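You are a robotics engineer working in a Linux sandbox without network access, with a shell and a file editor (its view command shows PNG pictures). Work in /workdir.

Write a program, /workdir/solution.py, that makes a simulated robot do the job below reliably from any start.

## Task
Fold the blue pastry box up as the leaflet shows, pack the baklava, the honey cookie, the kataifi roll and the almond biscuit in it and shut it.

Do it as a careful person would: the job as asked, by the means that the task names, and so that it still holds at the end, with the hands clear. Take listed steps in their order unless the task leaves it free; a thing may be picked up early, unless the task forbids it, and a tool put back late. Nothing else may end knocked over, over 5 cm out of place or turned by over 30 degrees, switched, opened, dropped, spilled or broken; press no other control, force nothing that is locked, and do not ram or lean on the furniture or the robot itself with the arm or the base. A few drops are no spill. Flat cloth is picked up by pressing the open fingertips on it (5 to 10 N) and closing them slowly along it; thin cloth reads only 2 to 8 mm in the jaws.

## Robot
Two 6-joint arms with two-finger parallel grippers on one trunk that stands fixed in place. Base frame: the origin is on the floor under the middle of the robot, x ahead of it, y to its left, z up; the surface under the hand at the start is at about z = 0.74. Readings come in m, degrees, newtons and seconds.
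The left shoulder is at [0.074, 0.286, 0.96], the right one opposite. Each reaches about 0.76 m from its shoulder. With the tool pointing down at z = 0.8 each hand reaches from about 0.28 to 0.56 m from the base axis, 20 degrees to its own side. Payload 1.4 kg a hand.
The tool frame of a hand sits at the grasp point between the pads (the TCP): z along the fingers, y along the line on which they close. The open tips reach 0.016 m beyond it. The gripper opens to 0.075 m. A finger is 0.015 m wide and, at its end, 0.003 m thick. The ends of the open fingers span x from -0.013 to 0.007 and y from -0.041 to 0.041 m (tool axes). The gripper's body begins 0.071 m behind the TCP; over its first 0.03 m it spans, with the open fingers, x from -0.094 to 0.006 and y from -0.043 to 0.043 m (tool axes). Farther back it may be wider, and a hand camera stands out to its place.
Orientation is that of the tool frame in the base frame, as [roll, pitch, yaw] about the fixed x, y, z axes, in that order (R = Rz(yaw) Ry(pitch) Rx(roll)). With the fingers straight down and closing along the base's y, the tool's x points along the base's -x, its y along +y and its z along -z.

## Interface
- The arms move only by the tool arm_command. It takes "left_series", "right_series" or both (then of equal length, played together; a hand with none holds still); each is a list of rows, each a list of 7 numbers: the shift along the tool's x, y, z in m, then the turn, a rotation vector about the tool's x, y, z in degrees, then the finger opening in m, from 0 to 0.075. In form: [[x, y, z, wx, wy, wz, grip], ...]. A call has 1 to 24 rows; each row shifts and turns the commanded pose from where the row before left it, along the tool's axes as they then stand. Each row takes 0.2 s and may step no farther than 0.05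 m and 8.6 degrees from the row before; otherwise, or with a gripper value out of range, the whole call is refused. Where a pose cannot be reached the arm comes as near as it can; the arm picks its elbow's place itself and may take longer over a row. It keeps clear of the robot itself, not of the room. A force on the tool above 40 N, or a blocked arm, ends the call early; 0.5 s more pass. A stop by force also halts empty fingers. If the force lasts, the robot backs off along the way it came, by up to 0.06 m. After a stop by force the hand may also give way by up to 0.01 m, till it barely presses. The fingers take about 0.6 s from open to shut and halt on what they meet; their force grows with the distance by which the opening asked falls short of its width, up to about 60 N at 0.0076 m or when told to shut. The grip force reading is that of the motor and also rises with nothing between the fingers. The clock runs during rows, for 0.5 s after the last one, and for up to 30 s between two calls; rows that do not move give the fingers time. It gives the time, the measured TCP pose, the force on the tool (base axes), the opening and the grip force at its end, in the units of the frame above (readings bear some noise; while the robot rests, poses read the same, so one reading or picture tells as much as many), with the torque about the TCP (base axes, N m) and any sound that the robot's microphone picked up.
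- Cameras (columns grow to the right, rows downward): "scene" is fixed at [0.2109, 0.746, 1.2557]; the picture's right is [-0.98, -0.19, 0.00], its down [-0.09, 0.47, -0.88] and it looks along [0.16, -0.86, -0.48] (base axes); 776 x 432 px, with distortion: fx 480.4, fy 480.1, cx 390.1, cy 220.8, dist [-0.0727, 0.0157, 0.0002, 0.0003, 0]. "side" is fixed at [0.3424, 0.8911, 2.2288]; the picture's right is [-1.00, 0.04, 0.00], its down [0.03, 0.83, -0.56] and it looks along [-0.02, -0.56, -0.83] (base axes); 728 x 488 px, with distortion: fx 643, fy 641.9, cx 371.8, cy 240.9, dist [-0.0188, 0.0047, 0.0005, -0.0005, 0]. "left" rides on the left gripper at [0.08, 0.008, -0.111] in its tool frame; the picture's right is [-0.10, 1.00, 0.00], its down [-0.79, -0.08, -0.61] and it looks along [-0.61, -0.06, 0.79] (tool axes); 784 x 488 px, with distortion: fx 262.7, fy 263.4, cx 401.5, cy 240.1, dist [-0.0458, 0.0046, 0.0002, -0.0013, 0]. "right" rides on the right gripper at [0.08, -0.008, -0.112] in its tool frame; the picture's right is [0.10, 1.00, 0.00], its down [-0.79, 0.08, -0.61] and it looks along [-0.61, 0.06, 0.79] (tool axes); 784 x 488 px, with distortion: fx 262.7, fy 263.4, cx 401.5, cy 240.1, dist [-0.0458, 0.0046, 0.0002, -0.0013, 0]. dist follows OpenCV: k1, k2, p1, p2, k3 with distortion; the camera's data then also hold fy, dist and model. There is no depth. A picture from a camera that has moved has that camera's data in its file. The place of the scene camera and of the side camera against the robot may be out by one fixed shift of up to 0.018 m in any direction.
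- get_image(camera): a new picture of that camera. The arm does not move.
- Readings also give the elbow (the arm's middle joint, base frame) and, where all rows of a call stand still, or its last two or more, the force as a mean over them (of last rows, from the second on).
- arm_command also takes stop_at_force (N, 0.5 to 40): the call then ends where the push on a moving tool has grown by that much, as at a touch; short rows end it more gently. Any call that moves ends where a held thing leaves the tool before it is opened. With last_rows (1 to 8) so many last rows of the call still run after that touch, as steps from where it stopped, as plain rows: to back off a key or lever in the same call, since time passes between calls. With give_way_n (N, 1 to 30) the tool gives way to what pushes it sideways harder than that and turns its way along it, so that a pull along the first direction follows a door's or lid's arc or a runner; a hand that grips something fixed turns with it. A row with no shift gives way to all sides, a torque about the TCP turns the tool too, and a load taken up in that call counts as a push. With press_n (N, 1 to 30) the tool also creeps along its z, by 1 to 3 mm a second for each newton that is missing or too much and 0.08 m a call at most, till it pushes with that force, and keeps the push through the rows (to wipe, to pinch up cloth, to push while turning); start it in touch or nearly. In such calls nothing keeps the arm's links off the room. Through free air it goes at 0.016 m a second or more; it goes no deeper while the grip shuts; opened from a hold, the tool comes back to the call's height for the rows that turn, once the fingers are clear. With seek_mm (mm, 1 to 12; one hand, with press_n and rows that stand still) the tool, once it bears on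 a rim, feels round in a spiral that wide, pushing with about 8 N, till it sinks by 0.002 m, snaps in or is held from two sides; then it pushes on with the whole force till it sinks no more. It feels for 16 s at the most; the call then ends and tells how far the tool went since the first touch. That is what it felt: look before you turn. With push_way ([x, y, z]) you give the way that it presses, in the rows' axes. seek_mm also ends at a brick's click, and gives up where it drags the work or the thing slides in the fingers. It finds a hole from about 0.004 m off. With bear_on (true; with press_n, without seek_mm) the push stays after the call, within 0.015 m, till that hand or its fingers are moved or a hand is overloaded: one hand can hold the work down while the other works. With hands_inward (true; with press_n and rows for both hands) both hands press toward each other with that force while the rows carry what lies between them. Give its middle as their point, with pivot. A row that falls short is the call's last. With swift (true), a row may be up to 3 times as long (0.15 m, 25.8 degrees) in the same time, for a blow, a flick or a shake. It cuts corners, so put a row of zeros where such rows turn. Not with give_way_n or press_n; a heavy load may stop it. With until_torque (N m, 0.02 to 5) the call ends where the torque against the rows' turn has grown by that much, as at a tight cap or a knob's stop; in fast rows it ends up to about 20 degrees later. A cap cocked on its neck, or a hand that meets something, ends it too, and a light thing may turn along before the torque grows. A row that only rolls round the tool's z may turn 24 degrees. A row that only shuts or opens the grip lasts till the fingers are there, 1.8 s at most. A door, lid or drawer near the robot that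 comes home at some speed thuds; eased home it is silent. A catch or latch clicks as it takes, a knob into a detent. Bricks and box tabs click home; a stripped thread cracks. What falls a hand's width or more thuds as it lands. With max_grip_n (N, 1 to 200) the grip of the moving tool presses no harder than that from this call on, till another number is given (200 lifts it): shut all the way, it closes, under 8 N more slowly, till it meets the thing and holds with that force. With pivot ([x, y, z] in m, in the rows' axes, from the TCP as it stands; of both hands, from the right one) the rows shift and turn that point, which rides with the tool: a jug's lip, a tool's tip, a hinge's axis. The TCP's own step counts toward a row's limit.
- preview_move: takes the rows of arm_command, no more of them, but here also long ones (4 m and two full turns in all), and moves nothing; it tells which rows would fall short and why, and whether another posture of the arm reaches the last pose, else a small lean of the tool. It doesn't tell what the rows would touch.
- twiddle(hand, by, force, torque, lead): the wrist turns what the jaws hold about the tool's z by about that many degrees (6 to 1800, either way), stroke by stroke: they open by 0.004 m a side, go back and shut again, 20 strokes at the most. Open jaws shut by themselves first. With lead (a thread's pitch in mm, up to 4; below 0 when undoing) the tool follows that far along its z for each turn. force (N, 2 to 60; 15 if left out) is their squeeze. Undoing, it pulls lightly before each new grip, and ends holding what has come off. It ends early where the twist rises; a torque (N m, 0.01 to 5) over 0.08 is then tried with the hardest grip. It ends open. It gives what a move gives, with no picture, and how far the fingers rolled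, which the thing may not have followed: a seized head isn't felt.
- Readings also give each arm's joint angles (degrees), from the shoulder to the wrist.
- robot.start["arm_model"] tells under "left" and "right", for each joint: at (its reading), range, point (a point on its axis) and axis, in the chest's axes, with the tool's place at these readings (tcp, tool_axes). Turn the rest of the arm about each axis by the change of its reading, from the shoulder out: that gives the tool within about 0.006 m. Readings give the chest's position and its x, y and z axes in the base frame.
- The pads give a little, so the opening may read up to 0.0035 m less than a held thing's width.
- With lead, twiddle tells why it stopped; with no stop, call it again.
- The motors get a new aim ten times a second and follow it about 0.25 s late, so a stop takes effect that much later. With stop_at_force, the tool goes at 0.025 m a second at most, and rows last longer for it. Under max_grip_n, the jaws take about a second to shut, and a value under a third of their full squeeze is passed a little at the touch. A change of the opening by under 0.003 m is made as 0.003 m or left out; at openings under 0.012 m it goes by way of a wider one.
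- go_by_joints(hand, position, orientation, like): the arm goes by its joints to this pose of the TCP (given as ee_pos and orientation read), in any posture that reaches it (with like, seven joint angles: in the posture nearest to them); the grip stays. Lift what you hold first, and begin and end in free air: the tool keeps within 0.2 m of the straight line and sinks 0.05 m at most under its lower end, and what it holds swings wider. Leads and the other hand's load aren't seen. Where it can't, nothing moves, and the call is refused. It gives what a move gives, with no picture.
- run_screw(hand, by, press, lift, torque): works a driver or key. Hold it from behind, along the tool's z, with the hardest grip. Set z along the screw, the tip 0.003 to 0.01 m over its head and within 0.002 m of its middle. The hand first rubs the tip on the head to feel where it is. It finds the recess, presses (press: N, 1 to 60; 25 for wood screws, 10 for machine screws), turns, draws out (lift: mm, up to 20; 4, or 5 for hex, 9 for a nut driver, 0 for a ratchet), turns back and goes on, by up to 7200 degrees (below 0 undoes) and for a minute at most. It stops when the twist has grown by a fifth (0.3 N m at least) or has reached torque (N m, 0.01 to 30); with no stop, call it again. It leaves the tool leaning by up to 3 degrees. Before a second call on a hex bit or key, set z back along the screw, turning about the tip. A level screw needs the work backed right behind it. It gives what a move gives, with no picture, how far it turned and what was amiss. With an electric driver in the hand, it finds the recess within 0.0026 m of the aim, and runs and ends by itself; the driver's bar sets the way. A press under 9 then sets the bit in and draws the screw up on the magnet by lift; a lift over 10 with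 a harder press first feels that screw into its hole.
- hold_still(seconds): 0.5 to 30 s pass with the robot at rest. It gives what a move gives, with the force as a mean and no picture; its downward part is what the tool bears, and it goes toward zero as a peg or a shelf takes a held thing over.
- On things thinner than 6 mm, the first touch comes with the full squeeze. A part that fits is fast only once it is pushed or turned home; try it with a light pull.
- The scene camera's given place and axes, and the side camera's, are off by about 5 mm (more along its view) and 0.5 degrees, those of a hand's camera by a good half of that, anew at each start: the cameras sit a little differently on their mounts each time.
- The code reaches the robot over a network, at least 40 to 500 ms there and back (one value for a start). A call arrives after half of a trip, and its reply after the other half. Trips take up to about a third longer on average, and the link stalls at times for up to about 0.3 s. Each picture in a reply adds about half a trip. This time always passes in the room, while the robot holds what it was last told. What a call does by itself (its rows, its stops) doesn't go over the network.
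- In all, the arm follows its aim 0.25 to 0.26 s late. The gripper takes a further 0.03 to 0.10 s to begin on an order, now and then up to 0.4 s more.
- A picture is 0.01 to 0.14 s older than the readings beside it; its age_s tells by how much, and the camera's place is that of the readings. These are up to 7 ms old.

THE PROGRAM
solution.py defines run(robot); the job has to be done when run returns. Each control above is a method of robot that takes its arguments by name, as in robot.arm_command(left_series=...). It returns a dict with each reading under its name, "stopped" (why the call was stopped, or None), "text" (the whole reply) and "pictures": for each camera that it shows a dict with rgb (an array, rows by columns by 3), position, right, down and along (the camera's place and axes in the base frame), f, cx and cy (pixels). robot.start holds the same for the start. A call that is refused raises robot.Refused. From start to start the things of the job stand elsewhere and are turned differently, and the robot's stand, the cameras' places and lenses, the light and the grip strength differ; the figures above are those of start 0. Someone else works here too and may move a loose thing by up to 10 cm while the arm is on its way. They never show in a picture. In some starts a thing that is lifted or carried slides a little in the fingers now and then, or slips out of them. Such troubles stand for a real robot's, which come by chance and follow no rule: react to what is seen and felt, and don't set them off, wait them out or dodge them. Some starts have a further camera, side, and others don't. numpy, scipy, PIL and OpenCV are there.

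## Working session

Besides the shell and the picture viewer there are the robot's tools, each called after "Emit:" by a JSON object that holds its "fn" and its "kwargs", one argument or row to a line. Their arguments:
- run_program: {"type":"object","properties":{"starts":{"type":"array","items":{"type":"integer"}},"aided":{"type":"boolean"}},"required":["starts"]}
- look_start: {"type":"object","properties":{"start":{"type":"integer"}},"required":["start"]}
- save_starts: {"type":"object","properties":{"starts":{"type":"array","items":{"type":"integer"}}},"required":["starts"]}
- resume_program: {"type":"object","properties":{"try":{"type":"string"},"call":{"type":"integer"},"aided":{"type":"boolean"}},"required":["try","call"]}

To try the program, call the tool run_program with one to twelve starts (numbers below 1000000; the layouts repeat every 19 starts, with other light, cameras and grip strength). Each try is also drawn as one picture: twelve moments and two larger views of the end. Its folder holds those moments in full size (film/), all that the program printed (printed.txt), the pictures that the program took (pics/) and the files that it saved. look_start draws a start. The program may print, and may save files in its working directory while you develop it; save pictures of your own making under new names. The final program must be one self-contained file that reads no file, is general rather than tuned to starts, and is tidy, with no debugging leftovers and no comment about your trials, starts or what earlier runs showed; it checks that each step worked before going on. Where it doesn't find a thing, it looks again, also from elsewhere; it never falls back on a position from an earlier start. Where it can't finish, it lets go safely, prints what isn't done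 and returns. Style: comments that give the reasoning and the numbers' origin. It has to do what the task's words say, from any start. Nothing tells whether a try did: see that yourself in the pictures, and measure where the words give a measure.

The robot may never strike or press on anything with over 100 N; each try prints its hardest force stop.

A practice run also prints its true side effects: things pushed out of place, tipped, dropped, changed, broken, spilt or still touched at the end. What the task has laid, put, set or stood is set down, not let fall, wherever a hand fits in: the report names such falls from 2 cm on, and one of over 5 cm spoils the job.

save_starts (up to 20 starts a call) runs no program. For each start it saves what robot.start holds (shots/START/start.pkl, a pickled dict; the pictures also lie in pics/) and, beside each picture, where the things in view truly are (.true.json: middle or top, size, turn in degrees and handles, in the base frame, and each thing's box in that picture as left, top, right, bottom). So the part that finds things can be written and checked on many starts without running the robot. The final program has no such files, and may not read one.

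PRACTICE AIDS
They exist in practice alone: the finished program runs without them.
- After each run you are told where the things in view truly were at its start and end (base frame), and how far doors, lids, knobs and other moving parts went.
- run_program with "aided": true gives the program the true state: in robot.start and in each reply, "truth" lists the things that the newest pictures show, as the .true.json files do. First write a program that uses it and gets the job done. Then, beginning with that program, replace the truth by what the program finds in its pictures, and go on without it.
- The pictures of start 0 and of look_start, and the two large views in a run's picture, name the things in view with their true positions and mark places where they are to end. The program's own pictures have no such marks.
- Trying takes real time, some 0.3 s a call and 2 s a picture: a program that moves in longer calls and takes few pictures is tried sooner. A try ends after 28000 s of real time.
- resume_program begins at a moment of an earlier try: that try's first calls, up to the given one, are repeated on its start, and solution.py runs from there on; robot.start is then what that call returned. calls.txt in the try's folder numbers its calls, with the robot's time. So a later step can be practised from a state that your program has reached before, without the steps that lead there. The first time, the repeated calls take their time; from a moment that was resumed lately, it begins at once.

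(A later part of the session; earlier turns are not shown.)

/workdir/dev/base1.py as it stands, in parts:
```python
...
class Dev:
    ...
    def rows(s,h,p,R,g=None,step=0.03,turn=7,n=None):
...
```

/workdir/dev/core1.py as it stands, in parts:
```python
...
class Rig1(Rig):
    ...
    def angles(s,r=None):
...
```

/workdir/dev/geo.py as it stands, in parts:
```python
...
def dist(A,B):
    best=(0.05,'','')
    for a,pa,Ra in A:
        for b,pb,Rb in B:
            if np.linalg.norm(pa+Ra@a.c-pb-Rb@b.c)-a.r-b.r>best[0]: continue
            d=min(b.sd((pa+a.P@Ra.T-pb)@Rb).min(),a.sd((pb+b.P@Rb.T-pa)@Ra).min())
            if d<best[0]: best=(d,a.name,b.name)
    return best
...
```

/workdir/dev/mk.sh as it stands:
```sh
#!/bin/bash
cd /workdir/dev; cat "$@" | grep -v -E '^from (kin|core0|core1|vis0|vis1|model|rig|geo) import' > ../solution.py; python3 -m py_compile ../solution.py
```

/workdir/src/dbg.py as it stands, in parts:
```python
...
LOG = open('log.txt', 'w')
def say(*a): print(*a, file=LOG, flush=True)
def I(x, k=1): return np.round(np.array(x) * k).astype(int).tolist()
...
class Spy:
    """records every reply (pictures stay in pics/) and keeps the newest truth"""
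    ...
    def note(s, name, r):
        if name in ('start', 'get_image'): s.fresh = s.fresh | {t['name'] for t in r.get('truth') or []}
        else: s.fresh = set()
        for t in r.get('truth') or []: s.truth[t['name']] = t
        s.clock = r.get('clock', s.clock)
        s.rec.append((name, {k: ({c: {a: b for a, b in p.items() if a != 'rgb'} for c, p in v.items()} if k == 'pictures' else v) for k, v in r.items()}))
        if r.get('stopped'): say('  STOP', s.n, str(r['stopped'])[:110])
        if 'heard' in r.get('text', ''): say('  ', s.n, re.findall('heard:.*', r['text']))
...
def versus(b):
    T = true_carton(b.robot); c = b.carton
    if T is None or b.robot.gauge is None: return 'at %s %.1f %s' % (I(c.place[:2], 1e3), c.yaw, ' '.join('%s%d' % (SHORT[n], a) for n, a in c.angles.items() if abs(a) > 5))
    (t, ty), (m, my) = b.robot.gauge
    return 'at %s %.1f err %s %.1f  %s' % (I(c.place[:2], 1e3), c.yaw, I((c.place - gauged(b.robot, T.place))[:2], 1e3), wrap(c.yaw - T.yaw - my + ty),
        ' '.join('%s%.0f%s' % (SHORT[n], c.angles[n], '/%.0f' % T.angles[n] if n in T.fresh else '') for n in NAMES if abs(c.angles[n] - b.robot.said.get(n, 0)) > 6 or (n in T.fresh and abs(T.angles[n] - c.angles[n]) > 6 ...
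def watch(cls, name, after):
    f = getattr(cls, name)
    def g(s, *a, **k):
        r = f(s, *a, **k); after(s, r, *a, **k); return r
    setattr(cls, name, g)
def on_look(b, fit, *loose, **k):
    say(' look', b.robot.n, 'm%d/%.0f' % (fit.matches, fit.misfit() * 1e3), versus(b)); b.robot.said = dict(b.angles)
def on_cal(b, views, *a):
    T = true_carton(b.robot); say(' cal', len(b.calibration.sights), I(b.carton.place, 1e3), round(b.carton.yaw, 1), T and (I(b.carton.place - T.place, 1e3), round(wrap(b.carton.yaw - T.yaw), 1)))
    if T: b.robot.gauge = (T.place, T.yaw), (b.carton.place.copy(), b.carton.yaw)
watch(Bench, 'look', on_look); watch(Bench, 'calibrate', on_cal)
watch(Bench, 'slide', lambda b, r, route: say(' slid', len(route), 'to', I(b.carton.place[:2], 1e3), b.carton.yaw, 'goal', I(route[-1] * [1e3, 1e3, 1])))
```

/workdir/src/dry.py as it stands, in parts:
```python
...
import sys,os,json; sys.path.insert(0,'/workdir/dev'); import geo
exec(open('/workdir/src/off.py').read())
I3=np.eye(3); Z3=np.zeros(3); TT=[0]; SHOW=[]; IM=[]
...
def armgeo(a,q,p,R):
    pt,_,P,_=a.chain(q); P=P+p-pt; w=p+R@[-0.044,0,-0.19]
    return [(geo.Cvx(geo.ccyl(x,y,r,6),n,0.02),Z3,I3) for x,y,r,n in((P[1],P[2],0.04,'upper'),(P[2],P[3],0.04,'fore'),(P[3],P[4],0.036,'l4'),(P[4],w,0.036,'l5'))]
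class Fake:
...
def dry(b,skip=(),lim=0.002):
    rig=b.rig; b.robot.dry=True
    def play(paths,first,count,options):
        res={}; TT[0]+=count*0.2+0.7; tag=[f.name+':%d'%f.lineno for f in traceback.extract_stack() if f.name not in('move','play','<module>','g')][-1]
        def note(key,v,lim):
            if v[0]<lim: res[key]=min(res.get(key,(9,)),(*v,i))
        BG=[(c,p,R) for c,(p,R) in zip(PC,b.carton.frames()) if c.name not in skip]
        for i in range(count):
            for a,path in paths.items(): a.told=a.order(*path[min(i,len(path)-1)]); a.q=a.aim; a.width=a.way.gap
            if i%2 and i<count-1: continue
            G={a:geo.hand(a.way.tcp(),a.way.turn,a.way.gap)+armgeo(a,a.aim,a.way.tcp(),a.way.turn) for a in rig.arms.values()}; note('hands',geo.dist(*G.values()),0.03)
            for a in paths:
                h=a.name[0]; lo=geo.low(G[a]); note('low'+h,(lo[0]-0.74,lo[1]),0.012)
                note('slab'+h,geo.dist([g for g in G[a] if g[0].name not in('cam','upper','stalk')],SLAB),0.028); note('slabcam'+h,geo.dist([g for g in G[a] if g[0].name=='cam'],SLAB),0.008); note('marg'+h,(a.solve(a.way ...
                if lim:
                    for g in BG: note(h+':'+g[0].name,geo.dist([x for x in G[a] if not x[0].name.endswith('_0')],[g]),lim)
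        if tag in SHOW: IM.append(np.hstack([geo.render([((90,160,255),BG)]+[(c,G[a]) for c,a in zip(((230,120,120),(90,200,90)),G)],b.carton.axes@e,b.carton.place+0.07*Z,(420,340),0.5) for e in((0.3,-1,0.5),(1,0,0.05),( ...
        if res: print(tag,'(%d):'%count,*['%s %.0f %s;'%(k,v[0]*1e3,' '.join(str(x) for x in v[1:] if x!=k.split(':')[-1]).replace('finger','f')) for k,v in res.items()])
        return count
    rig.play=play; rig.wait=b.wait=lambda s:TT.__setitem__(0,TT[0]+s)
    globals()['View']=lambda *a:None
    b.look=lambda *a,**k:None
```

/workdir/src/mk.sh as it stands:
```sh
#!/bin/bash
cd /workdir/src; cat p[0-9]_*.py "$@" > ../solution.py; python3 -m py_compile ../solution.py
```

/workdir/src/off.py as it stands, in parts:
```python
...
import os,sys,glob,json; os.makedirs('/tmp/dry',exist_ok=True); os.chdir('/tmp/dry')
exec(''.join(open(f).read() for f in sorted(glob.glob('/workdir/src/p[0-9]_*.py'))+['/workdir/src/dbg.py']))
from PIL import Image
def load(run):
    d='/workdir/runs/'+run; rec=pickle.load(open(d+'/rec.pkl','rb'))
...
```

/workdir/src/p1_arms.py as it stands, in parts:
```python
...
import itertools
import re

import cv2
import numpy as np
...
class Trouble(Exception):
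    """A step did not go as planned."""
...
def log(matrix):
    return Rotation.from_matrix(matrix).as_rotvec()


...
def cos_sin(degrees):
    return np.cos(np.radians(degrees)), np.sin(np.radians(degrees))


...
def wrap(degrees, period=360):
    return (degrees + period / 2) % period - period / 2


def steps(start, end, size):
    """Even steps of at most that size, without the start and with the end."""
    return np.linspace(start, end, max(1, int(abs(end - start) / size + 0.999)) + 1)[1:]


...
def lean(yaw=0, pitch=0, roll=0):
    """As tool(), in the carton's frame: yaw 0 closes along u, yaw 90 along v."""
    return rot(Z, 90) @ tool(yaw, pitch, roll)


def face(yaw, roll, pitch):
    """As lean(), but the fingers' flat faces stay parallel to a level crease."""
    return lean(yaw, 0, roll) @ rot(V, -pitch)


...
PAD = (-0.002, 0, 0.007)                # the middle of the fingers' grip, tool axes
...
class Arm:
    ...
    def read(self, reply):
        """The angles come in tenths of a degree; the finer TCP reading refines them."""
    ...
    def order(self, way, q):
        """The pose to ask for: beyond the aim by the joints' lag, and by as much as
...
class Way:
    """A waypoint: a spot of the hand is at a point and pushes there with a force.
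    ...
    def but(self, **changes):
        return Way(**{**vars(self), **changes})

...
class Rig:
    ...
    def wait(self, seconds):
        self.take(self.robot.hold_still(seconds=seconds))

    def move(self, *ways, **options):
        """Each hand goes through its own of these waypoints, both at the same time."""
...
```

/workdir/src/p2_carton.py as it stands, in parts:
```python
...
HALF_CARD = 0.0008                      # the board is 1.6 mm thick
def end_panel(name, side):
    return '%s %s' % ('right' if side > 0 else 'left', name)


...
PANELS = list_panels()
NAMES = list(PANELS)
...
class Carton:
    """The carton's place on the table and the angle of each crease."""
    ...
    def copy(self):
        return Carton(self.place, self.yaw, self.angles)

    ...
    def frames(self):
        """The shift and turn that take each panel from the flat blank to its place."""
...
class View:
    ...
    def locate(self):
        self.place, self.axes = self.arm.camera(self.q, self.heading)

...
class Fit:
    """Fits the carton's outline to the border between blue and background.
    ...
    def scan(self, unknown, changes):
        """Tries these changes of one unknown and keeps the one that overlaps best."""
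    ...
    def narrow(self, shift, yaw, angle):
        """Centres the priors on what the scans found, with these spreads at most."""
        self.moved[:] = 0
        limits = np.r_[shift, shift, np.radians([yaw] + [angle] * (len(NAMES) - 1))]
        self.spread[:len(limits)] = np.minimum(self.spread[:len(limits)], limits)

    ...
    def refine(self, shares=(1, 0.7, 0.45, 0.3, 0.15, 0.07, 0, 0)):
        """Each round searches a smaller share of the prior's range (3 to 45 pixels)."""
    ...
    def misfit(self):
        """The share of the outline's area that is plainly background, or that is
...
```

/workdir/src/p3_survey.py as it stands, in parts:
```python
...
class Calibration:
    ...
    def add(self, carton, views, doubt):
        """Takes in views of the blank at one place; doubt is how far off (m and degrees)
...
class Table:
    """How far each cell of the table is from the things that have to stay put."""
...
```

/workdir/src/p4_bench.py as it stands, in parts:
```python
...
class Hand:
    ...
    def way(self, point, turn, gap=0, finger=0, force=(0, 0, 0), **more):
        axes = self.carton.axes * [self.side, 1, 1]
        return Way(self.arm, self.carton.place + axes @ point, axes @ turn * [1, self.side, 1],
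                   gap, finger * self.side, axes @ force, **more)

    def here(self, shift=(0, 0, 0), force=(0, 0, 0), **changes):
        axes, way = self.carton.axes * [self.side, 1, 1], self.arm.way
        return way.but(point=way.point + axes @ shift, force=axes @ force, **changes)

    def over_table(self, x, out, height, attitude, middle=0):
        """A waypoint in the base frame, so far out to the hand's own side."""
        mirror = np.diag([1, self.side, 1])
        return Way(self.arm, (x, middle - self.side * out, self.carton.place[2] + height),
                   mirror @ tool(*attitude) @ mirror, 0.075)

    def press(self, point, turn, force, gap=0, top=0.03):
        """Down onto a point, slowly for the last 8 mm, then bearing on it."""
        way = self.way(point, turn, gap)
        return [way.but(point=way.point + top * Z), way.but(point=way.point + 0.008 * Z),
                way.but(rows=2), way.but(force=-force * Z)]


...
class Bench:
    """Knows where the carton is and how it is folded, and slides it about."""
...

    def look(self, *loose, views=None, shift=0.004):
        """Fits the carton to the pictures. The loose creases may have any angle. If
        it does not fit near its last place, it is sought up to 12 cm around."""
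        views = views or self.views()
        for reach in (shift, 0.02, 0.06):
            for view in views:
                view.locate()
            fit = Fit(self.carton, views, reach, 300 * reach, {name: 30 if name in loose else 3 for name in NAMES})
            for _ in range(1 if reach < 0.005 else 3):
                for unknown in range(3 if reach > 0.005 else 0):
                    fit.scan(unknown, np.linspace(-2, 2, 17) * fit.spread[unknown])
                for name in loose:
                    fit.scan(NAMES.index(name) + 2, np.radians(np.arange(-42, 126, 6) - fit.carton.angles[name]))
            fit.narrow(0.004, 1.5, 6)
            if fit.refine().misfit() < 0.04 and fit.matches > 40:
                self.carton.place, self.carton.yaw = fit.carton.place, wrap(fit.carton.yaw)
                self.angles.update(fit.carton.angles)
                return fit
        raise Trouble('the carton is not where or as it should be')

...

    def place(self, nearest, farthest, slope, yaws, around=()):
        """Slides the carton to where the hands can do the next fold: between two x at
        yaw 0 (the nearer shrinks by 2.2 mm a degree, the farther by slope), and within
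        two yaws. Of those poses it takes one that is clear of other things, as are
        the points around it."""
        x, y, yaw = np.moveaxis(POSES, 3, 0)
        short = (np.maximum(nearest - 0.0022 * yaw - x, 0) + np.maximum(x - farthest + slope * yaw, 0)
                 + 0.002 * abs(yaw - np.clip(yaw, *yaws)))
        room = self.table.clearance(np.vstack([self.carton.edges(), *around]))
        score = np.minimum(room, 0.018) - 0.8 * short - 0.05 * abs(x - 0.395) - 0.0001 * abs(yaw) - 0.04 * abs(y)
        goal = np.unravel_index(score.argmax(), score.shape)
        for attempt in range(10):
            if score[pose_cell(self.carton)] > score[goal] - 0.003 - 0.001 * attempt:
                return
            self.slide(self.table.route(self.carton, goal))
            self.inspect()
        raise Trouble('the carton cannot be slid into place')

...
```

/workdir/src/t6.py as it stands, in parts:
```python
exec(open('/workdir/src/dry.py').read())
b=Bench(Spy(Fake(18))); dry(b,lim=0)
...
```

View /workdir/v/a.png

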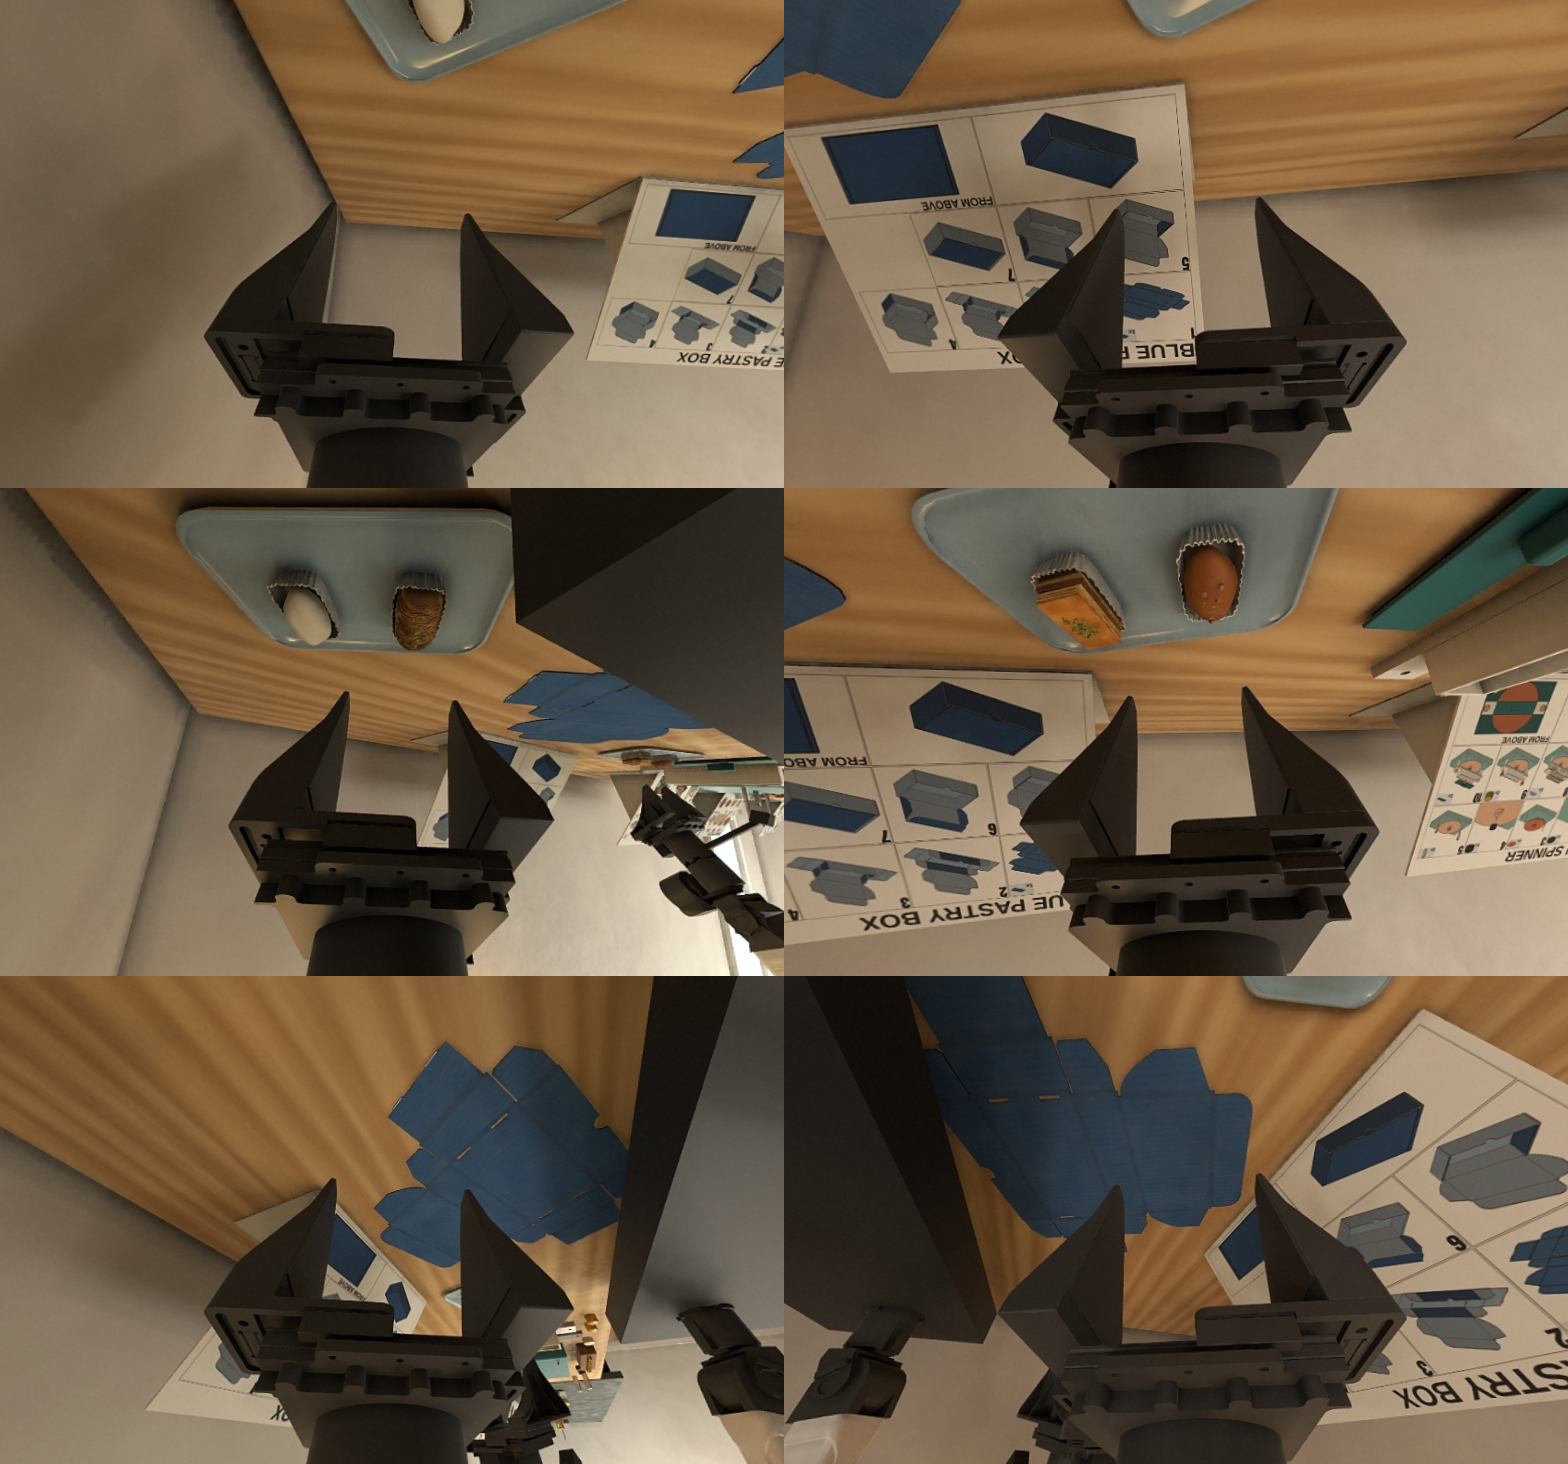

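```bash
cd /workdir/src && cat > p5_folds.py <<'E'


# ------------------------------------------------------------------- folds
#
# A crease springs back to a little over half of the angle it was bent to, so
# each one is bent well beyond where it is to stay. Flaps are pushed with the
# small force that their crease takes (about 0.45 N m per m of crease): the
# wrists give 6 mm for every newton that is not allowed for.

class Panel:
    """A panel of the carton's right half, in the carton's frame, with the creases
    from the floor out to it at these angles."""

    def __init__(self, name, *angles):
        carton, link = Carton((0, 0, 0), 90), name
        for angle in angles[::-1]:
            carton.angles[link], link = angle, PANELS[link][0]
        (shift, turn), (_, hinge, axis, _) = carton.frames()[NAMES.index(name)], PANELS[name]
        self.origin = shift + turn @ [*hinge, 0]
        self.along, self.out, self.inward = turn @ abs(axis), turn @ np.cross(Z, axis), turn @ Z

    def at(self, along, out, inward=0):
        """The point so far along the crease, out from it and off the panel's middle."""
        return self.origin + along * self.along + out * self.out + inward * self.inward


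def pinch(hand, panel, along, out, slant, gap=0.0006, finger=0, rows=1):
    """The fingers on both faces of a panel, coming over its free edge at a slant."""
    c, s = cos_sin(slant)
    y, z = panel.inward, -c * panel.out - s * panel.along
    return hand.way(panel.at(along, out, finger * HALF_CARD), np.array([np.cross(y, z), y, z]).T,
                    gap, finger, spot=PAD, rows=rows)


def close_on(way):
    """Brings the open fingers to a pinch and shuts them gently."""
    return [way.but(gap=0.04, rows=2), way.but(gap=0.012, rows=3), way.but(rows=2)]


def end_flap(outer, curl):
    """The inner wall, with the outer one at this angle and both top creases bent by curl in all."""
    return Panel('right inner', outer, curl / 2, curl / 2)


class Folder(Bench):
    """The folds, in the leaflet's order. Each begins and ends with both hands free."""

    def __init__(self, robot):
        super().__init__(robot)
        self.right, self.left = self.hands[1], self.hands[-1]
        self.locked = set()

    def let_go(self):
        """Eases off, opens a little and rises straight out of the carton."""
        for height in (0, 0.13):
            self.move(*[hand.here(max(self.carton.place[2] + height - hand.arm.way.point[2], 0) * Z,
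                                  gap=max(hand.arm.way.gap, 0.02), rows=3) for hand in self.hands.values()],
                      max_grip_n=200)

    def hold_floor(self, hand, force=13):
        return [hand.way((0.1, 0, 0.1), lean(90, 35))] + hand.press((0.052, 0, 0.002), lean(90, 35), force, top=0.07)

    def lift_edge(self, hand, flap, along, length, pitch, rises):
        """Sets the outer fingertip on the table beside a flat flap and pushes it into the
        cut edge; the edge then follows the fingertip up by friction."""
        def tip(angle, out, push, down=0, height=0, attitude=(pitch, 5), rows=1):
            return hand.way(flap(angle).at(along, out) + (height - HALF_CARD) * Z, lean(0, *attitude), 0.04, -1,
                            -push * flap(angle).out - down * Z, rows=rows)

        self.move(tip(0, length + 0.003, 0, height=0.09), tip(0, length + 0.003, 0, height=0.03))
        self.glance()
        beside, edge = length + 0.003, length - 0.002
        self.move(tip(0, beside, 0, height=0.007), tip(0, beside, 0, rows=2), tip(0, beside, 0, 4))
        return [tip(0, edge, 6, 3, rows=4), tip(0, edge, 5, 1.5), tip(0, edge, 5)] + [
            tip(angle, edge, push, attitude=attitude) for angle, push, attitude in rises]

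    def raise_back(self):
        """The back wall has no free edge but its ears', so it is turned up by its right
        ear, in strokes of the 52 degrees that the wrist allows."""
        self.place(0.3, 0.41, 0.004, (-5, 20))
        right = self.right

        def ear(angle, back=0):
            return Panel('right back ear', back, angle)

        def under(angle, out, roll=30, push=0):
            return right.way(ear(angle).at(0.078, out), lean(0, 5, roll), 0.04, -1, -push * ear(angle).out)

        def grip(back, start, angle=60, out=0.026):
            return pinch(right, ear(angle, back), 0.0815, out, start + 6, finger=-1)

        self.move(*self.hold_floor(self.left))
        if self.angles['back'] < 12:
            rises = [(angle, 5 if angle < 38 else 1, (5, 5)) for angle in (6, 16, 26, 34, 38)]
            self.move(*self.lift_edge(right, ear, 0.078, 0.049, 5, rises), under(36, 0.057, 8), under(20, 0.062, 20),
                      under(3, 0.059), under(2, 0.051), under(3, 0.044),
                      *[under(angle, 0.04, push=1) for angle in steps(-2, 58, 11)])
        else:
            self.move(*[grip(self.angles['back'], self.angles['back'], 25, out).but(gap=0.04) for out in (0.09, 0.026)])
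        for _ in range(3):
            start = max(self.angles['back'], 0)
            peak = min(start + 52, 88)
            self.move(*close_on(grip(start, start)))
            self.move(*[grip(back, start) for back in steps(start, peak, 8)])
            self.wait(2)
            self.move(*[grip(back, start) for back in steps(peak, peak / 2, 8)],
                      grip(peak / 2, start, 45).but(gap=0.04, rows=3))
            self.angles.update({'back': peak / 2, 'right back ear': 30})
            self.glance('back')
            if peak == 88 or self.angles['back'] < 12:
                break
        self.move(grip(self.angles['back'], start, 45, 0.075).but(gap=0.03))

    def raise_front(self):
        """Pushing the back wall down tips the floor's front up, and a finger goes under the
        front wall. It then bends it right over, to 153 degrees."""
        self.place(0.39, 0.44, 0.002, (-3, 35))
        right, left, back = self.right, self.left, self.angles['back']

        def on_back(angle, off=0.001):
            return left.way(Panel('back', angle).at(0.05, 0.04, off), lean(90, 38, -8))

        def before(v, z=0.003, push=0, rows=1):
            return right.way((0.058, v, z), face(90, -45, 35), 0.075, 1, (0, push, push), rows=rows)

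        def behind(angle, share=1):
            out = np.interp(angle, [0, 45, 100], [0.025, 0.032, 0.036])
            moment = 0.02 + 0.075 * np.radians(max(angle, 24 + 0.47 * angle))
            force = share * moment / max(out, np.interp(angle, [35, 50], [0.048, 0.03]))
            return right.way(Panel('front', angle).at(0.058, out, -0.001),
                             face(90, np.interp(angle, [50, 100, 170], [-45, -25, -15]), 35),
                             np.interp(angle, [90, 150], [0.075, 0.03]), 1, force * Panel('front', max(angle, 45)).inward)

        self.move(left.way((0.1, 0, 0.1), lean(90, 35)), on_back(back, 0.025), on_back(back, 0.006),
                  right.way((0.15, -0.02, 0.11), lean(45, 25, 10), 0.05),
                  right.way((0.1, -0.1, 0.07), lean(90, 25, -20), 0.075, 1), before(-0.112, 0.03), before(-0.112, 0.004))
        self.move(*[on_back(angle) for angle in steps(back, back - 16, 4)])
        self.move(before(-0.078, rows=4))
        floor = left.way((0.055, 0.015, 0.002), lean(90, 35), rows=4)
        self.move(*[on_back(angle) for angle in steps(back - 16, back + 4, 7)], on_back(back, 0.012),
                  floor.but(point=floor.point + 0.018 * Z, rows=1))
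        self.move(floor, floor.but(force=-20 * Z), right.here(rows=2), before(-0.078, push=0.8, rows=4))
        self.angles['front'] = max(self.angles['front'], 12)
        self.glance('front')
        self.move(*[behind(angle) for angle in steps(8, 120, 9)])
        self.angles['front'] = 120
        self.glance('front')
        self.move(*[behind(angle) for angle in steps(120, 153, 8)])
        self.wait(6)                    # a crease that is held takes more of a set
        self.move(*[behind(angle, max(angle - 100, 0) / 53) for angle in steps(153, 65, 14)])
        self.move(right.here((0, -0.01, 0.03)), right.way((0.11, -0.09, 0.08), lean(90, 28), 0.02, -1))
        self.angles['front'] = 88

    def fold_ears(self, side):
        """A fingertip sweeps each ear of this end in, to 173 degrees; it stays at about 95."""
        self.place(0.372, 0.41, 0, (-3, 3))
        hand = self.hands[side]
        front, back = end_panel('front ear', side), end_panel('back ear', side)

        def at_front(angle, share=1, rise=0):
            ear, knots = Panel('right front ear', 90, angle), [-55, 0, 30, 60, 90, 120, 150, 175]
            point = ear.at(-0.0627, 0.037, -np.interp(angle, [0, 90, 180], [0.005, 0.004, 0.005]))
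            attitude = [np.interp(angle, knots, values) for values in (
                (45, 15, 0, -10, 0, 15, 25, 30), (28, 31, 33, 28, 15, 2, -5, -10), (5, 25, 28, 30, 30, 30, 30, 30))]
            return hand.way(point + [np.interp(angle, [-55, 0], [0.018, 0]), 0, rise], lean(*attitude),
                            force=share * (0.2 + max(angle, 0) / 100) * ear.inward)

        def at_back(angle, share=1, out=0.037, rise=0, rows=1):
            ear = Panel('right back ear', self.angles['back'], angle)
            point = ear.at(np.interp(angle, [0, 60], [0.0805, 0.0655]), out,
                           -np.interp(angle, [0, 60, 100], [0.009, 0.004, 0.002])) + rise * Z
            return hand.way(np.maximum(point, (-1, -1, 0.003)), lean(0, 20, np.interp(angle, [60, 120], [30, 15])), 0.04, -1,
                            share * (0.2 + angle / 100) * ear.inward, rows=rows)

        def sweep(touch, start, rise):
            self.move(*[touch(angle) for angle in steps(start, 173, 12)])
            self.wait(4)
            self.move(*[touch(angle, max(angle - 100, 0) / 75) for angle in steps(173, 72, 15)], touch(72, 0, rise=rise))

        self.move(*self.hold_floor(self.hands[-side]))
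        if self.angles[front] < 60:
            self.move(at_front(-55, 0, 0.06), at_front(-55, 0))
            self.glance()
            sweep(at_front, -55, 0.065)
            self.angles[front] = 95
        if self.angles[back] < 60:
            start = self.angles[back] - 5
            self.move(at_back(start, 0, 0.062, 0.05))
            self.glance('back')
            self.move(at_back(start, 0, 0.062, 0.008), at_back(start, 0, 0.06, rows=2), at_back(start, 0, 0.04, rows=3))
            sweep(at_back, start, 0.05)
            self.angles[back] = 95
        if side < 0:
            self.stand_front(hand)

    def stand_front(self, hand):
        """Folding the ears leans the front wall out; a push stands it up again."""
        def behind(angle, rise=0, push=0, rows=1):
            return hand.way(Panel('front', angle).at(0.06, 0.04, -0.004) + rise * Z, lean(90, 30, -20),
                            force=push * V, rows=rows)

        self.move(behind(55, 0.05), behind(55), behind(96, push=0.5, rows=5), behind(96, push=0.5))
        self.move(behind(70, rows=2), behind(70, 0.05))
        self.angles['front'] = 88

    def clamp_back(self):
        """The back wall would spring back to 45 degrees. The right hand turns it upright by
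        its ear, and the left keeps it so by pinching the left ear while it holds the floor."""
        right, left = self.right, self.left

        def turn_up(start, peak, above):
            def grip(back):
                return pinch(right, Panel('right back ear', back, 90), 0.0815, 0.022, start)

            self.move(grip(start).but(point=grip(start).point + above * Z, gap=0.04), *close_on(grip(start)))
            self.move(*[grip(back) for back in steps(start, peak, 7)])
            return grip

        self.move(left.way((0.12, -0.03, 0.11), lean(45, 30), 0.04), left.way((0.0983, 0, 0.09), lean(0, 38), 0.045),
                  *left.press((0.0983, 0.011, 0.002), lean(0, 40), 12, 0.045, 0.075),
                  right.way((0.11, 0.04, 0.11), lean(0, 5), 0.04))
        self.glance('back')
        if self.angles['back'] < 40:
            grip = turn_up(self.angles['back'], 78, 0.04)
            self.move(*[grip(back) for back in steps(78, 41, 8)], grip(41).but(gap=0.03, rows=3))
            turn_up(41, 91, 0)
        else:
            turn_up(self.angles['back'], 91, 0.04)
        self.move(left.here(force=-3 * Z, gap=0.012, rows=4), left.here(force=-3 * Z, gap=0.0006, rows=2),
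                  left.here(force=-12 * Z, gap=0.0006, rows=2))
        self.move(right.here(gap=0.03, rows=2), right.here((0, -0.03, 0.05), gap=0.03),
                  right.way((0.15, -0.01, 0.09), lean(0, 25, 5), 0.04, -1))
        self.angles['back'] = 88

    def curl_end(self, hand):
        """Lifts the end flap, slips a finger under it and pushes it up, so that it stays
        high enough for both fingers to get behind it."""
        def under(u, z, push, rows=1):
            return hand.way((u, -0.012, z), lean(0, 18, 30), 0.04, -1, -push * U, rows=rows)

        def behind(outer, curl, out=0.036, off=0.003, push=1):
            flap = end_flap(outer, curl)
            return hand.way(flap.at(-0.012, out, -off), lean(0, np.interp(outer + curl, [0, 80], [20, 30]), 30), 0.04, -1,
                            push * flap.inward)

        rises = [(5, 5, (8, 5)), (13, 5, (9, 9)), (21, 5, (11, 15)), (27, 5, (13, 21))]
        self.move(*self.lift_edge(hand, lambda angle: Panel('right inner', 0, 0, angle), -0.012, 0.0485, 8, rises))
        self.move(under(0.196, 0.02, 3), under(0.19, 0.012, 2.5, 3))
        self.move(behind(5, 28, off=0.01), behind(14, 30, off=0.006), behind(24, 32), behind(35, 34))
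        self.move(*[behind(outer, 36) for outer in steps(35, 90, 11)], behind(90, 48, 0.033), behind(90, 62, 0.03))
        self.wait(1)
        self.move(behind(80, 40, push=0), behind(60, 30, push=0), behind(40, 22, push=0))

    def roll_end(self, hand):
        """One finger keeps the outer wall upright while the other rolls the inner wall
        over the ears; both then squeeze it home, where its two tabs click in."""
        def rolling(outer, curl, out, roll, push, gap=None, off=0.003, rows=1):
            flap, wall = end_flap(outer, curl), Panel('right outer', outer)
            point, turn = flap.at(-0.006, out, -off), face(0, roll, 33)
            gap = gap or (0.0012 + (point - wall.origin) @ wall.inward) / (turn[:, 1] @ wall.inward)
            return hand.way(point, turn, gap, 1, push * np.minimum(flap.inward, (0, 0, 1)), rows=rows)

        def astride(gap, z=0.011, push=0, rows=1):
            return hand.way((0.0981, -0.006, z), lean(0, 33), gap, force=-push * Z, rows=rows)

        self.move(rolling(46, 18, 0.034, 38, 0, 0.01, 0.017))
        self.move(rolling(52, 20, 0.032, 38, 0, 0.02), rolling(70, 28, 0.031, 38, 0.5, 0.04, rows=2),
                  rolling(88, 38, 0.03, 38, 0.5, 0.055, rows=2), rolling(90, 60, 0.03, 36, 1, 0.058, rows=2),
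                  rolling(90, 80, 0.031, 34, 1.5, 0.052, rows=2))
        self.move(rolling(90, 98, 0.034, 27, 2), rolling(90, 115, 0.037, 15, 2), rolling(90, 135, 0.04, 3, 2),
                  rolling(90, 152, 0.042, 0, 0.5, off=0.002, rows=2), rolling(90, 162, 0.042, 0, 0, off=0.002))
        self.move(astride(0.008), astride(0), astride(0, rows=2))
        self.move(astride(0, rows=2), astride(0, 0.008, 6, 3), astride(0, 0.002, 10, 4), max_grip_n=6)
        self.move(hand.here(gap=0.02, rows=3), max_grip_n=200)

    def close_end(self, side):
        hand, names = self.hands[side], [end_panel(name, side) for name in ('outer', 'top', 'inner')]
        if side > 0:
            self.place(0.36, 0.41, 0, (-4, 4), [(u, v, 0) for u in (-0.215, 0.215) for v in (-0.04, 0.02)])
            self.clamp_back()
        else:                           # astride the right end, the inner finger on the floor
            self.move(*[way.but(finger=1) for way in self.right.press((0.048, -0.006, 0.002), face(0, -3, 33), 16, 0.065, 0.09)])
        for _ in range(3):
            if self.angles[names[0]] < 25:
                self.curl_end(hand)
                self.angles.update(zip(names, (48, 10, 10)))
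            self.move(hand.way((0.178, -0.006, 0.088), face(0, 30, 33), 0.04, -1),
                      hand.way((0.165, -0.006, 0.105), face(0, 30, 33), 0.02, 1),
                      hand.way((0.185, -0.006, 0.1), face(0, 35, 33), 0.01, 1))
            self.glance(names[0], names[2])
            if self.angles[names[0]] > 25:
                clicks = self.rig.clicks
                self.roll_end(hand)
                if self.rig.clicks >= clicks + 2:
                    self.locked.add(side)
                    self.angles.update(dict.fromkeys(names, 90))
                return

    def hold_front(self, hand):
        """Astride the front wall, clear of the lid's wings."""
        return [hand.way((0.12, -0.055, 0.11), lean(90, 40), 0.03),
                *hand.press((0.047, -0.0535, 0.002), lean(90, 35), 14, 0.03, 0.075)]

    def fold_wing(self, side):
        """Turns the wing by a pinch as far as the wrist goes, then squeezes it flat to the lid."""
        hand = self.hands[side]

        def grip(angle, gap=0.0006, along=0.1654, out=0.027, rows=1):
            return pinch(hand, Panel('right wing', back, lid, angle), along, out, 42, gap, rows=rows)

        def squeeze(u, front, behind, push=0, rows=1):
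            return hand.way(Panel('lid', back, lid).at(0.0925 + u, 0.055, front), face(90, 90 - back - lid, 50),
                            front + behind, 1, -push * U, spot=(-0.002, 0, 0.015), rows=rows)

        self.move(*self.hold_front(self.hands[-side]), hand.way((0.16, 0, 0.12), lean(30, 35), 0.04))
        self.glance('lid')
        back, lid, start = self.angles['back'], self.angles['lid'], self.angles[end_panel('wing', side)]
        if start < 45:
            self.move(grip(start, 0.04, 0.1834, 0.075), *close_on(grip(start)))
            self.move(*[grip(angle) for angle in steps(start, 106, 8)])
            self.wait(1)
            self.move(*[grip(angle) for angle in steps(106, 65, 8)], grip(65, 0.03, rows=3), grip(65, 0.03, 0.1734, 0.065))
        self.move(squeeze(0.06, 0.035, 0.015), squeeze(0.035, 0.025, 0.018), squeeze(0.012, 0.025, 0.016),
                  squeeze(0, 0.025, 0.012, 1), squeeze(-0.013, 0.025, 0.007, 1), squeeze(-0.022, 0.022, 0.003, 0.5),
                  squeeze(-0.027, 0.012, 0.002, rows=2), squeeze(-0.028, 0.004, 0.001, rows=2))
        self.wait(2)
        self.move(squeeze(-0.024, 0.022, 0.006, rows=2), squeeze(-0.01, 0.028, 0.012), squeeze(0.03, 0.028, 0.016))
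        self.angles[end_panel('wing', side)] = 98

    def fold_tuck(self):
        """Bends the tuck flap to 115 degrees. Half of that turn comes from leaning the lid
        back, which also leaves the box open for packing."""
        def grip(lid, tuck, gap=0.0006, out=0.024, rows=1):
            return pinch(self.right, Panel('tuck', self.angles['back'], lid, tuck), 0.03, out, 22, gap, rows=rows)

        self.move(*self.hold_front(self.left), self.right.way((0.14, 0.02, 0.21), lean(90, 35, -5), 0.05))
        self.glance('lid')
        start = np.array([self.angles['lid'], max(self.angles['tuck'], 10)])
        self.move(grip(*start, 0.05, 0.07), *close_on(grip(*start)))
        self.move(*[grip(*start + t * ((-65, 115) - start)) for t in steps(0, 1, 0.1)])
        self.wait(2)
        self.move(*[grip(-65 + 28 * t, 115 - 50 * t) for t in steps(0, 1, 0.2)], grip(-37, 65, 0.04, rows=3),
                  grip(-37, 65, 0.04, 0.07))
        self.move(self.right.way((0.17, 0.03, 0.22), lean(60, 25), 0.04))
        self.angles.update(lid=-29, tuck=61)

    def folds(self):
        """Each fold's name, action, the creases it may move, and the sign that it is done."""
        def bent(least, *names):
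            return lambda: min(self.angles[name] for name in names) > least

        folds = [('raise the back wall', self.raise_back, ['back', 'right back ear'], bent(30, 'back')),
                 ('raise the front wall', self.raise_front, ['back', 'front'], bent(72, 'front'))]
        for side in (1, -1):
            ears = [end_panel('front ear', side), end_panel('back ear', side)]
            folds.append(('fold in the ' + end_panel('ears', side), partial(self.fold_ears, side),
                          ['back', 'front'] + ears, bent(60, *ears)))
        for side in (1, -1):
            folds.append(('lock the ' + end_panel('end', side), partial(self.close_end, side),
                          ['back', 'lid', end_panel('outer', side), end_panel('inner', side)],
                          lambda side=side: side in self.locked))
        for side in (-1, 1):
            wing = end_panel('wing', side)
            folds.append(('fold the ' + wing, partial(self.fold_wing, side), ['lid', wing], bent(85, wing)))
        return folds + [('fold the tuck flap', self.fold_tuck, ['lid', 'tuck'], bent(50, 'tuck'))]

    def attempt(self, action, loose, done):
        """Does a step, looks at what came of it, and repeats it up to three times."""
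        for _ in range(4):
            try:
                action()
            except Trouble as trouble:
                print('Trouble:', trouble)
            self.let_go()
            self.inspect(*loose)
            if done():
                return
        raise Trouble('it did not take in four tries')
E
python3 - <<'E'
s=open('/workdir/src/p4_bench.py').read()
a=s.index("    def look(self"); b=s.index("    def place(self")
s=s[:a]+'''    def fit(self, views, loose, reach):
        """Fits the carton to the pictures, about so far from its last place; the loose
        creases may have any angle. Tells whether it fitted."""
        for view in views:
            view.locate()
        fit = Fit(self.carton, views, reach, 400 * reach, {name: 30 if name in loose else 3 for name in NAMES})
        for _ in range(1 if reach < 0.005 else 3):
            for unknown in range(3):
                fit.scan(unknown, np.linspace(-2, 2, 17) * fit.spread[unknown])
            for name in loose:
                fit.scan(NAMES.index(name) + 2, np.radians(np.arange(-48, 130, 6) - fit.carton.angles[name]))
        fit.narrow(0.004, 1.5, 6)
        if fit.refine().misfit() > 0.04 or fit.matches < 40:
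            return False
        self.carton.place, self.carton.yaw = fit.carton.place, wrap(fit.carton.yaw)
        self.angles.update(fit.carton.angles)
        return True

    def glance(self, *loose):
        """Corrects the model from where the hands are, if they see enough of the carton."""
        return self.fit(self.views(), loose, 0.004)

    def inspect(self, *loose):
        """Looks at the carton from beside and above it, where the hands are clear of it in
        any state. If it is not where it was, it is sought up to 14 cm around."""
        x, middle = max(self.carton.place[0] - 0.04, 0.3), np.clip(self.carton.place[1], -0.1, 0.1)
        views = self.views([(x + 0.05, 0.21, 0.18, (60, 10, 0)), (x, 0.19, 0.18, (0, 5, 0))], middle)
        if not any(self.fit(views, loose, reach) for reach in (0.008, 0.025, 0.07)):
            raise Trouble('the carton is not where or as it should be')

'''+s[b:]
open('/workdir/src/p4_bench.py','w').write(s)
s=open('/workdir/src/p1_arms.py').read().replace("import re\n","import re\nfrom functools import partial\n"); open('/workdir/src/p1_arms.py','w').write(s)
s=open('/workdir/src/dbg.py').read()
a=s.index("def on_look"); b=s.index("def on_cal")
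s=s[:a]+'''LAST = [None]
watch(Fit, 'refine', lambda f, r, *a: LAST.__setitem__(0, f))
def on_fit(b, ok, views, loose, reach):
    f = LAST[0]; b.robot.fits = getattr(b, 'fits', None)
    say(' look%d' % len(views) if ok else ' NOFIT%d' % len(views), b.robot.n, 'm%d/%.0f' % (f.matches, f.misfit() * 1e3), versus(b)); b.robot.said = dict(b.angles)
def prior(f):
    def g(b, views, loose, reach):
        b.robot.rec.append(('fit', dict(n=len(views), loose=loose, reach=reach, carton=vars(b.carton.copy()), errors={k: a.errors.copy() for k, a in b.rig.arms.items()}, gauge=b.robot.gauge))); return f(b, views, loose, reach)
    return g
Bench.fit = prior(Bench.fit)
def keep(b, name):
    say('KEEP', name, b.robot.n, 't=%.0f' % b.robot.clock)
    pickle.dump(dict(arms={k: {**vars(a), 'way': {**vars(a.way), 'arm': None}} for k, a in b.rig.arms.items()}, carton=vars(b.carton), table=vars(b.table), gauge=b.robot.gauge, n=b.robot.n,
        more={k: v for k, v in vars(b).items() if k in ('locked', 'packed', 'pastries')}), open('ck_%s.pkl' % name, 'wb'))
def restore(robot, cls, run, name):
    d = pickle.load(open('/workdir/runs/%s/ck_%s.pkl' % (run, name), 'rb')); first = pickle.load(open('/workdir/shots/0/start.pkl', 'rb'))
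    spy = Spy(robot, d['n']); spy.start = first; b = cls(spy); spy.gauge = d['gauge']
    for k, a in b.rig.arms.items(): vars(a).update(d['arms'][k]); a.way = Way(**{**d['arms'][k]['way'], 'arm': a})
    b.carton.place, b.carton.yaw = d['carton']['place'], d['carton']['yaw']; b.angles.update(d['carton']['angles']); vars(b).update(d['more'])
    b.table = Table.__new__(Table); vars(b.table).update(d['table']); spy.rec.append(('restore', d)); return b
print = say
'''+s[b:]
s=s.replace("watch(Bench, 'look', on_look)","watch(Bench, 'fit', on_fit)").replace("def say(*a): print(*a, file=LOG, flush=True)","def say(*a): LOG.write(' '.join(map(str, a)) + '\\n'); LOG.flush()").replace("; b.robot.fits = getattr(b, 'fits', None)","")
open('/workdir/src/dbg.py','w').write(s)
s=open('/workdir/src/off.py').read()
s=s.replace("from PIL import Image","from PIL import Image\ndel print")
open('/workdir/src/off.py','w').write(s)
s=open('/workdir/src/dry.py').read().replace("b.look=lambda *a,**k:None","b.fit=lambda *a,**k:True")
open('/workdir/src/dry.py','w').write(s)
E
cat > t8.py <<'E'
exec(open('/workdir/src/dry.py').read())
b=Folder(Spy(Fake(18))); dry(b,lim=0); b.place=lambda *a:None; b.rig.clicks=0
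re_=b.roll_end
def roll(h): re_(h); b.rig.clicks+=2
b.roll_end=roll
b.carton.place[0]=float(sys.argv[1]); b.inspect()
for name,action,loose,done in b.folds(): print('#',name,round(TT[0])); b.attempt(action,loose,done)
print(TT,open('log.txt').read())
E
python3 t8.py 0.39
```

```text
# raise the back wall 5
# raise the front wall 53
raise_front:1093 (18): slabr 12 f1_3 slab 16;
raise_front:1097 (4): slabr 19 f1_3 slab 2;
raise_front:1101 (9): slabr 24 f1_3 slab 0;
raise_front:1104 (13): slabr 19 f1_3 slab 2; hands 11 f-1_3 f-1_3 12;
raise_front:1107 (5): hands 9 f-1_3 f-1_3 2;
raise_front:1109 (7): hands 8 f-1_3 f-1_3 0;
# fold in the right ears 86
sweep:1135 (19): hands 26 body f1_4 18;
sweep:1135 (13): hands 17 body f1_3 10;
sweep:1137 (9): hands 18 body f1_3 0;
# fold in the left ears 126
sweep:1135 (19): hands 26 f-1_4 body 18;
sweep:1135 (15): hands 17 f-1_3 body 12;
sweep:1137 (9): hands 18 f-1_3 body 0;
stand_front:1161 (19): hands 13 f1_3 body 16;
stand_front:1162 (4): hands 14 f1_3 body 0;
let_go:1015 (4): hands 18 f1_3 f1_3 3;
let_go:1015 (3): hands 19 f1_3 f1_3 0;
# lock the right end 171
# lock the left end 219
# fold the left wing 255
fold_wing:1279 (14): hands 19 f-1_3 f-1_3 13;
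fold_wing:1281 (10): hands 21 f-1_3 f-1_3 0;
# fold the right wing 286
fold_wing:1279 (14): hands 19 f1_3 f1_3 13;
fold_wing:1281 (10): hands 21 f1_3 f1_3 0;
# fold the tuck flap 317
fold_tuck:1299 (10): hands 19 body body 9;
fold_tuck:1301 (10): hands 25 body f1_3 0;
[341.0000000000001] 
```

```bash
cd /workdir/src && python3 - <<'E'
s=open('dry.py').read()
s=s.replace("note('hands',geo.dist(*G.values()),0.03)","""note('hands',geo.dist(*G.values()),0.03)
            C={a:geo.hand(*a.told,a.way.gap)+armgeo(a,a.aim,*a.told) for a in rig.arms.values()}; d=geo.dist(*C.values()); note('cmd',d,0.035)
            if d[0]<CRIT.get(tag,(0.045,))[0]: CRIT[tag]=(d[0],d[1:],{a.name:(*a.told,a.way.gap) for a in C})""").replace("SHOW=[]","SHOW=[]; CRIT={}")
open('dry.py','w').write(s)
E
echo "pickle.dump(CRIT,open('/workdir/src/crit.pkl','wb')); print({k:round(v[0]*1e3) for k,v in CRIT.items()})" >> t8.py; python3 t8.py 0.39 | tail -1
cat > x2.py <<'E'
def run(robot):
    spy=Spy(robot); b=Bench(spy); b.move(*[h.over_table(0.36,0.19,0.18,(45,20,0)) for h in b.hands.values()])
    for tag,(d,parts,P) in pickle.load(open('/workdir/src/crit.pkl','rb')).items():
        S={}
        for a in b.rig.arms.values():
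            p,R,g=P[a.name]; last=a.told; rows=[]
            for sh in [0.06,0.015]+list(0.0125-0.0025*np.arange(22)):
                q=p+[0,-a.side*sh,0]; rows.append(np.r_[last[1].T@(q-last[0]),np.degrees(log(last[1].T@R)),g].tolist()); last=q,R
            S[a.name+'_series']=rows
        r=spy.preview_move(**S); say(tag,round(d*1e3),parts,r['text'][:330].replace('\n',' '))
E
./mk.sh dbg.py x2.py
```

```text
{'raise_front:1099': 41, 'raise_front:1101': 21, 'sweep:1135': 14, 'sweep:1137': 21, 'stand_front:1161': 19, 'stand_front:1162': 23, 'let_go:1015': 17, 'views:851': 44, 'fold_wing:1279': 45}
```

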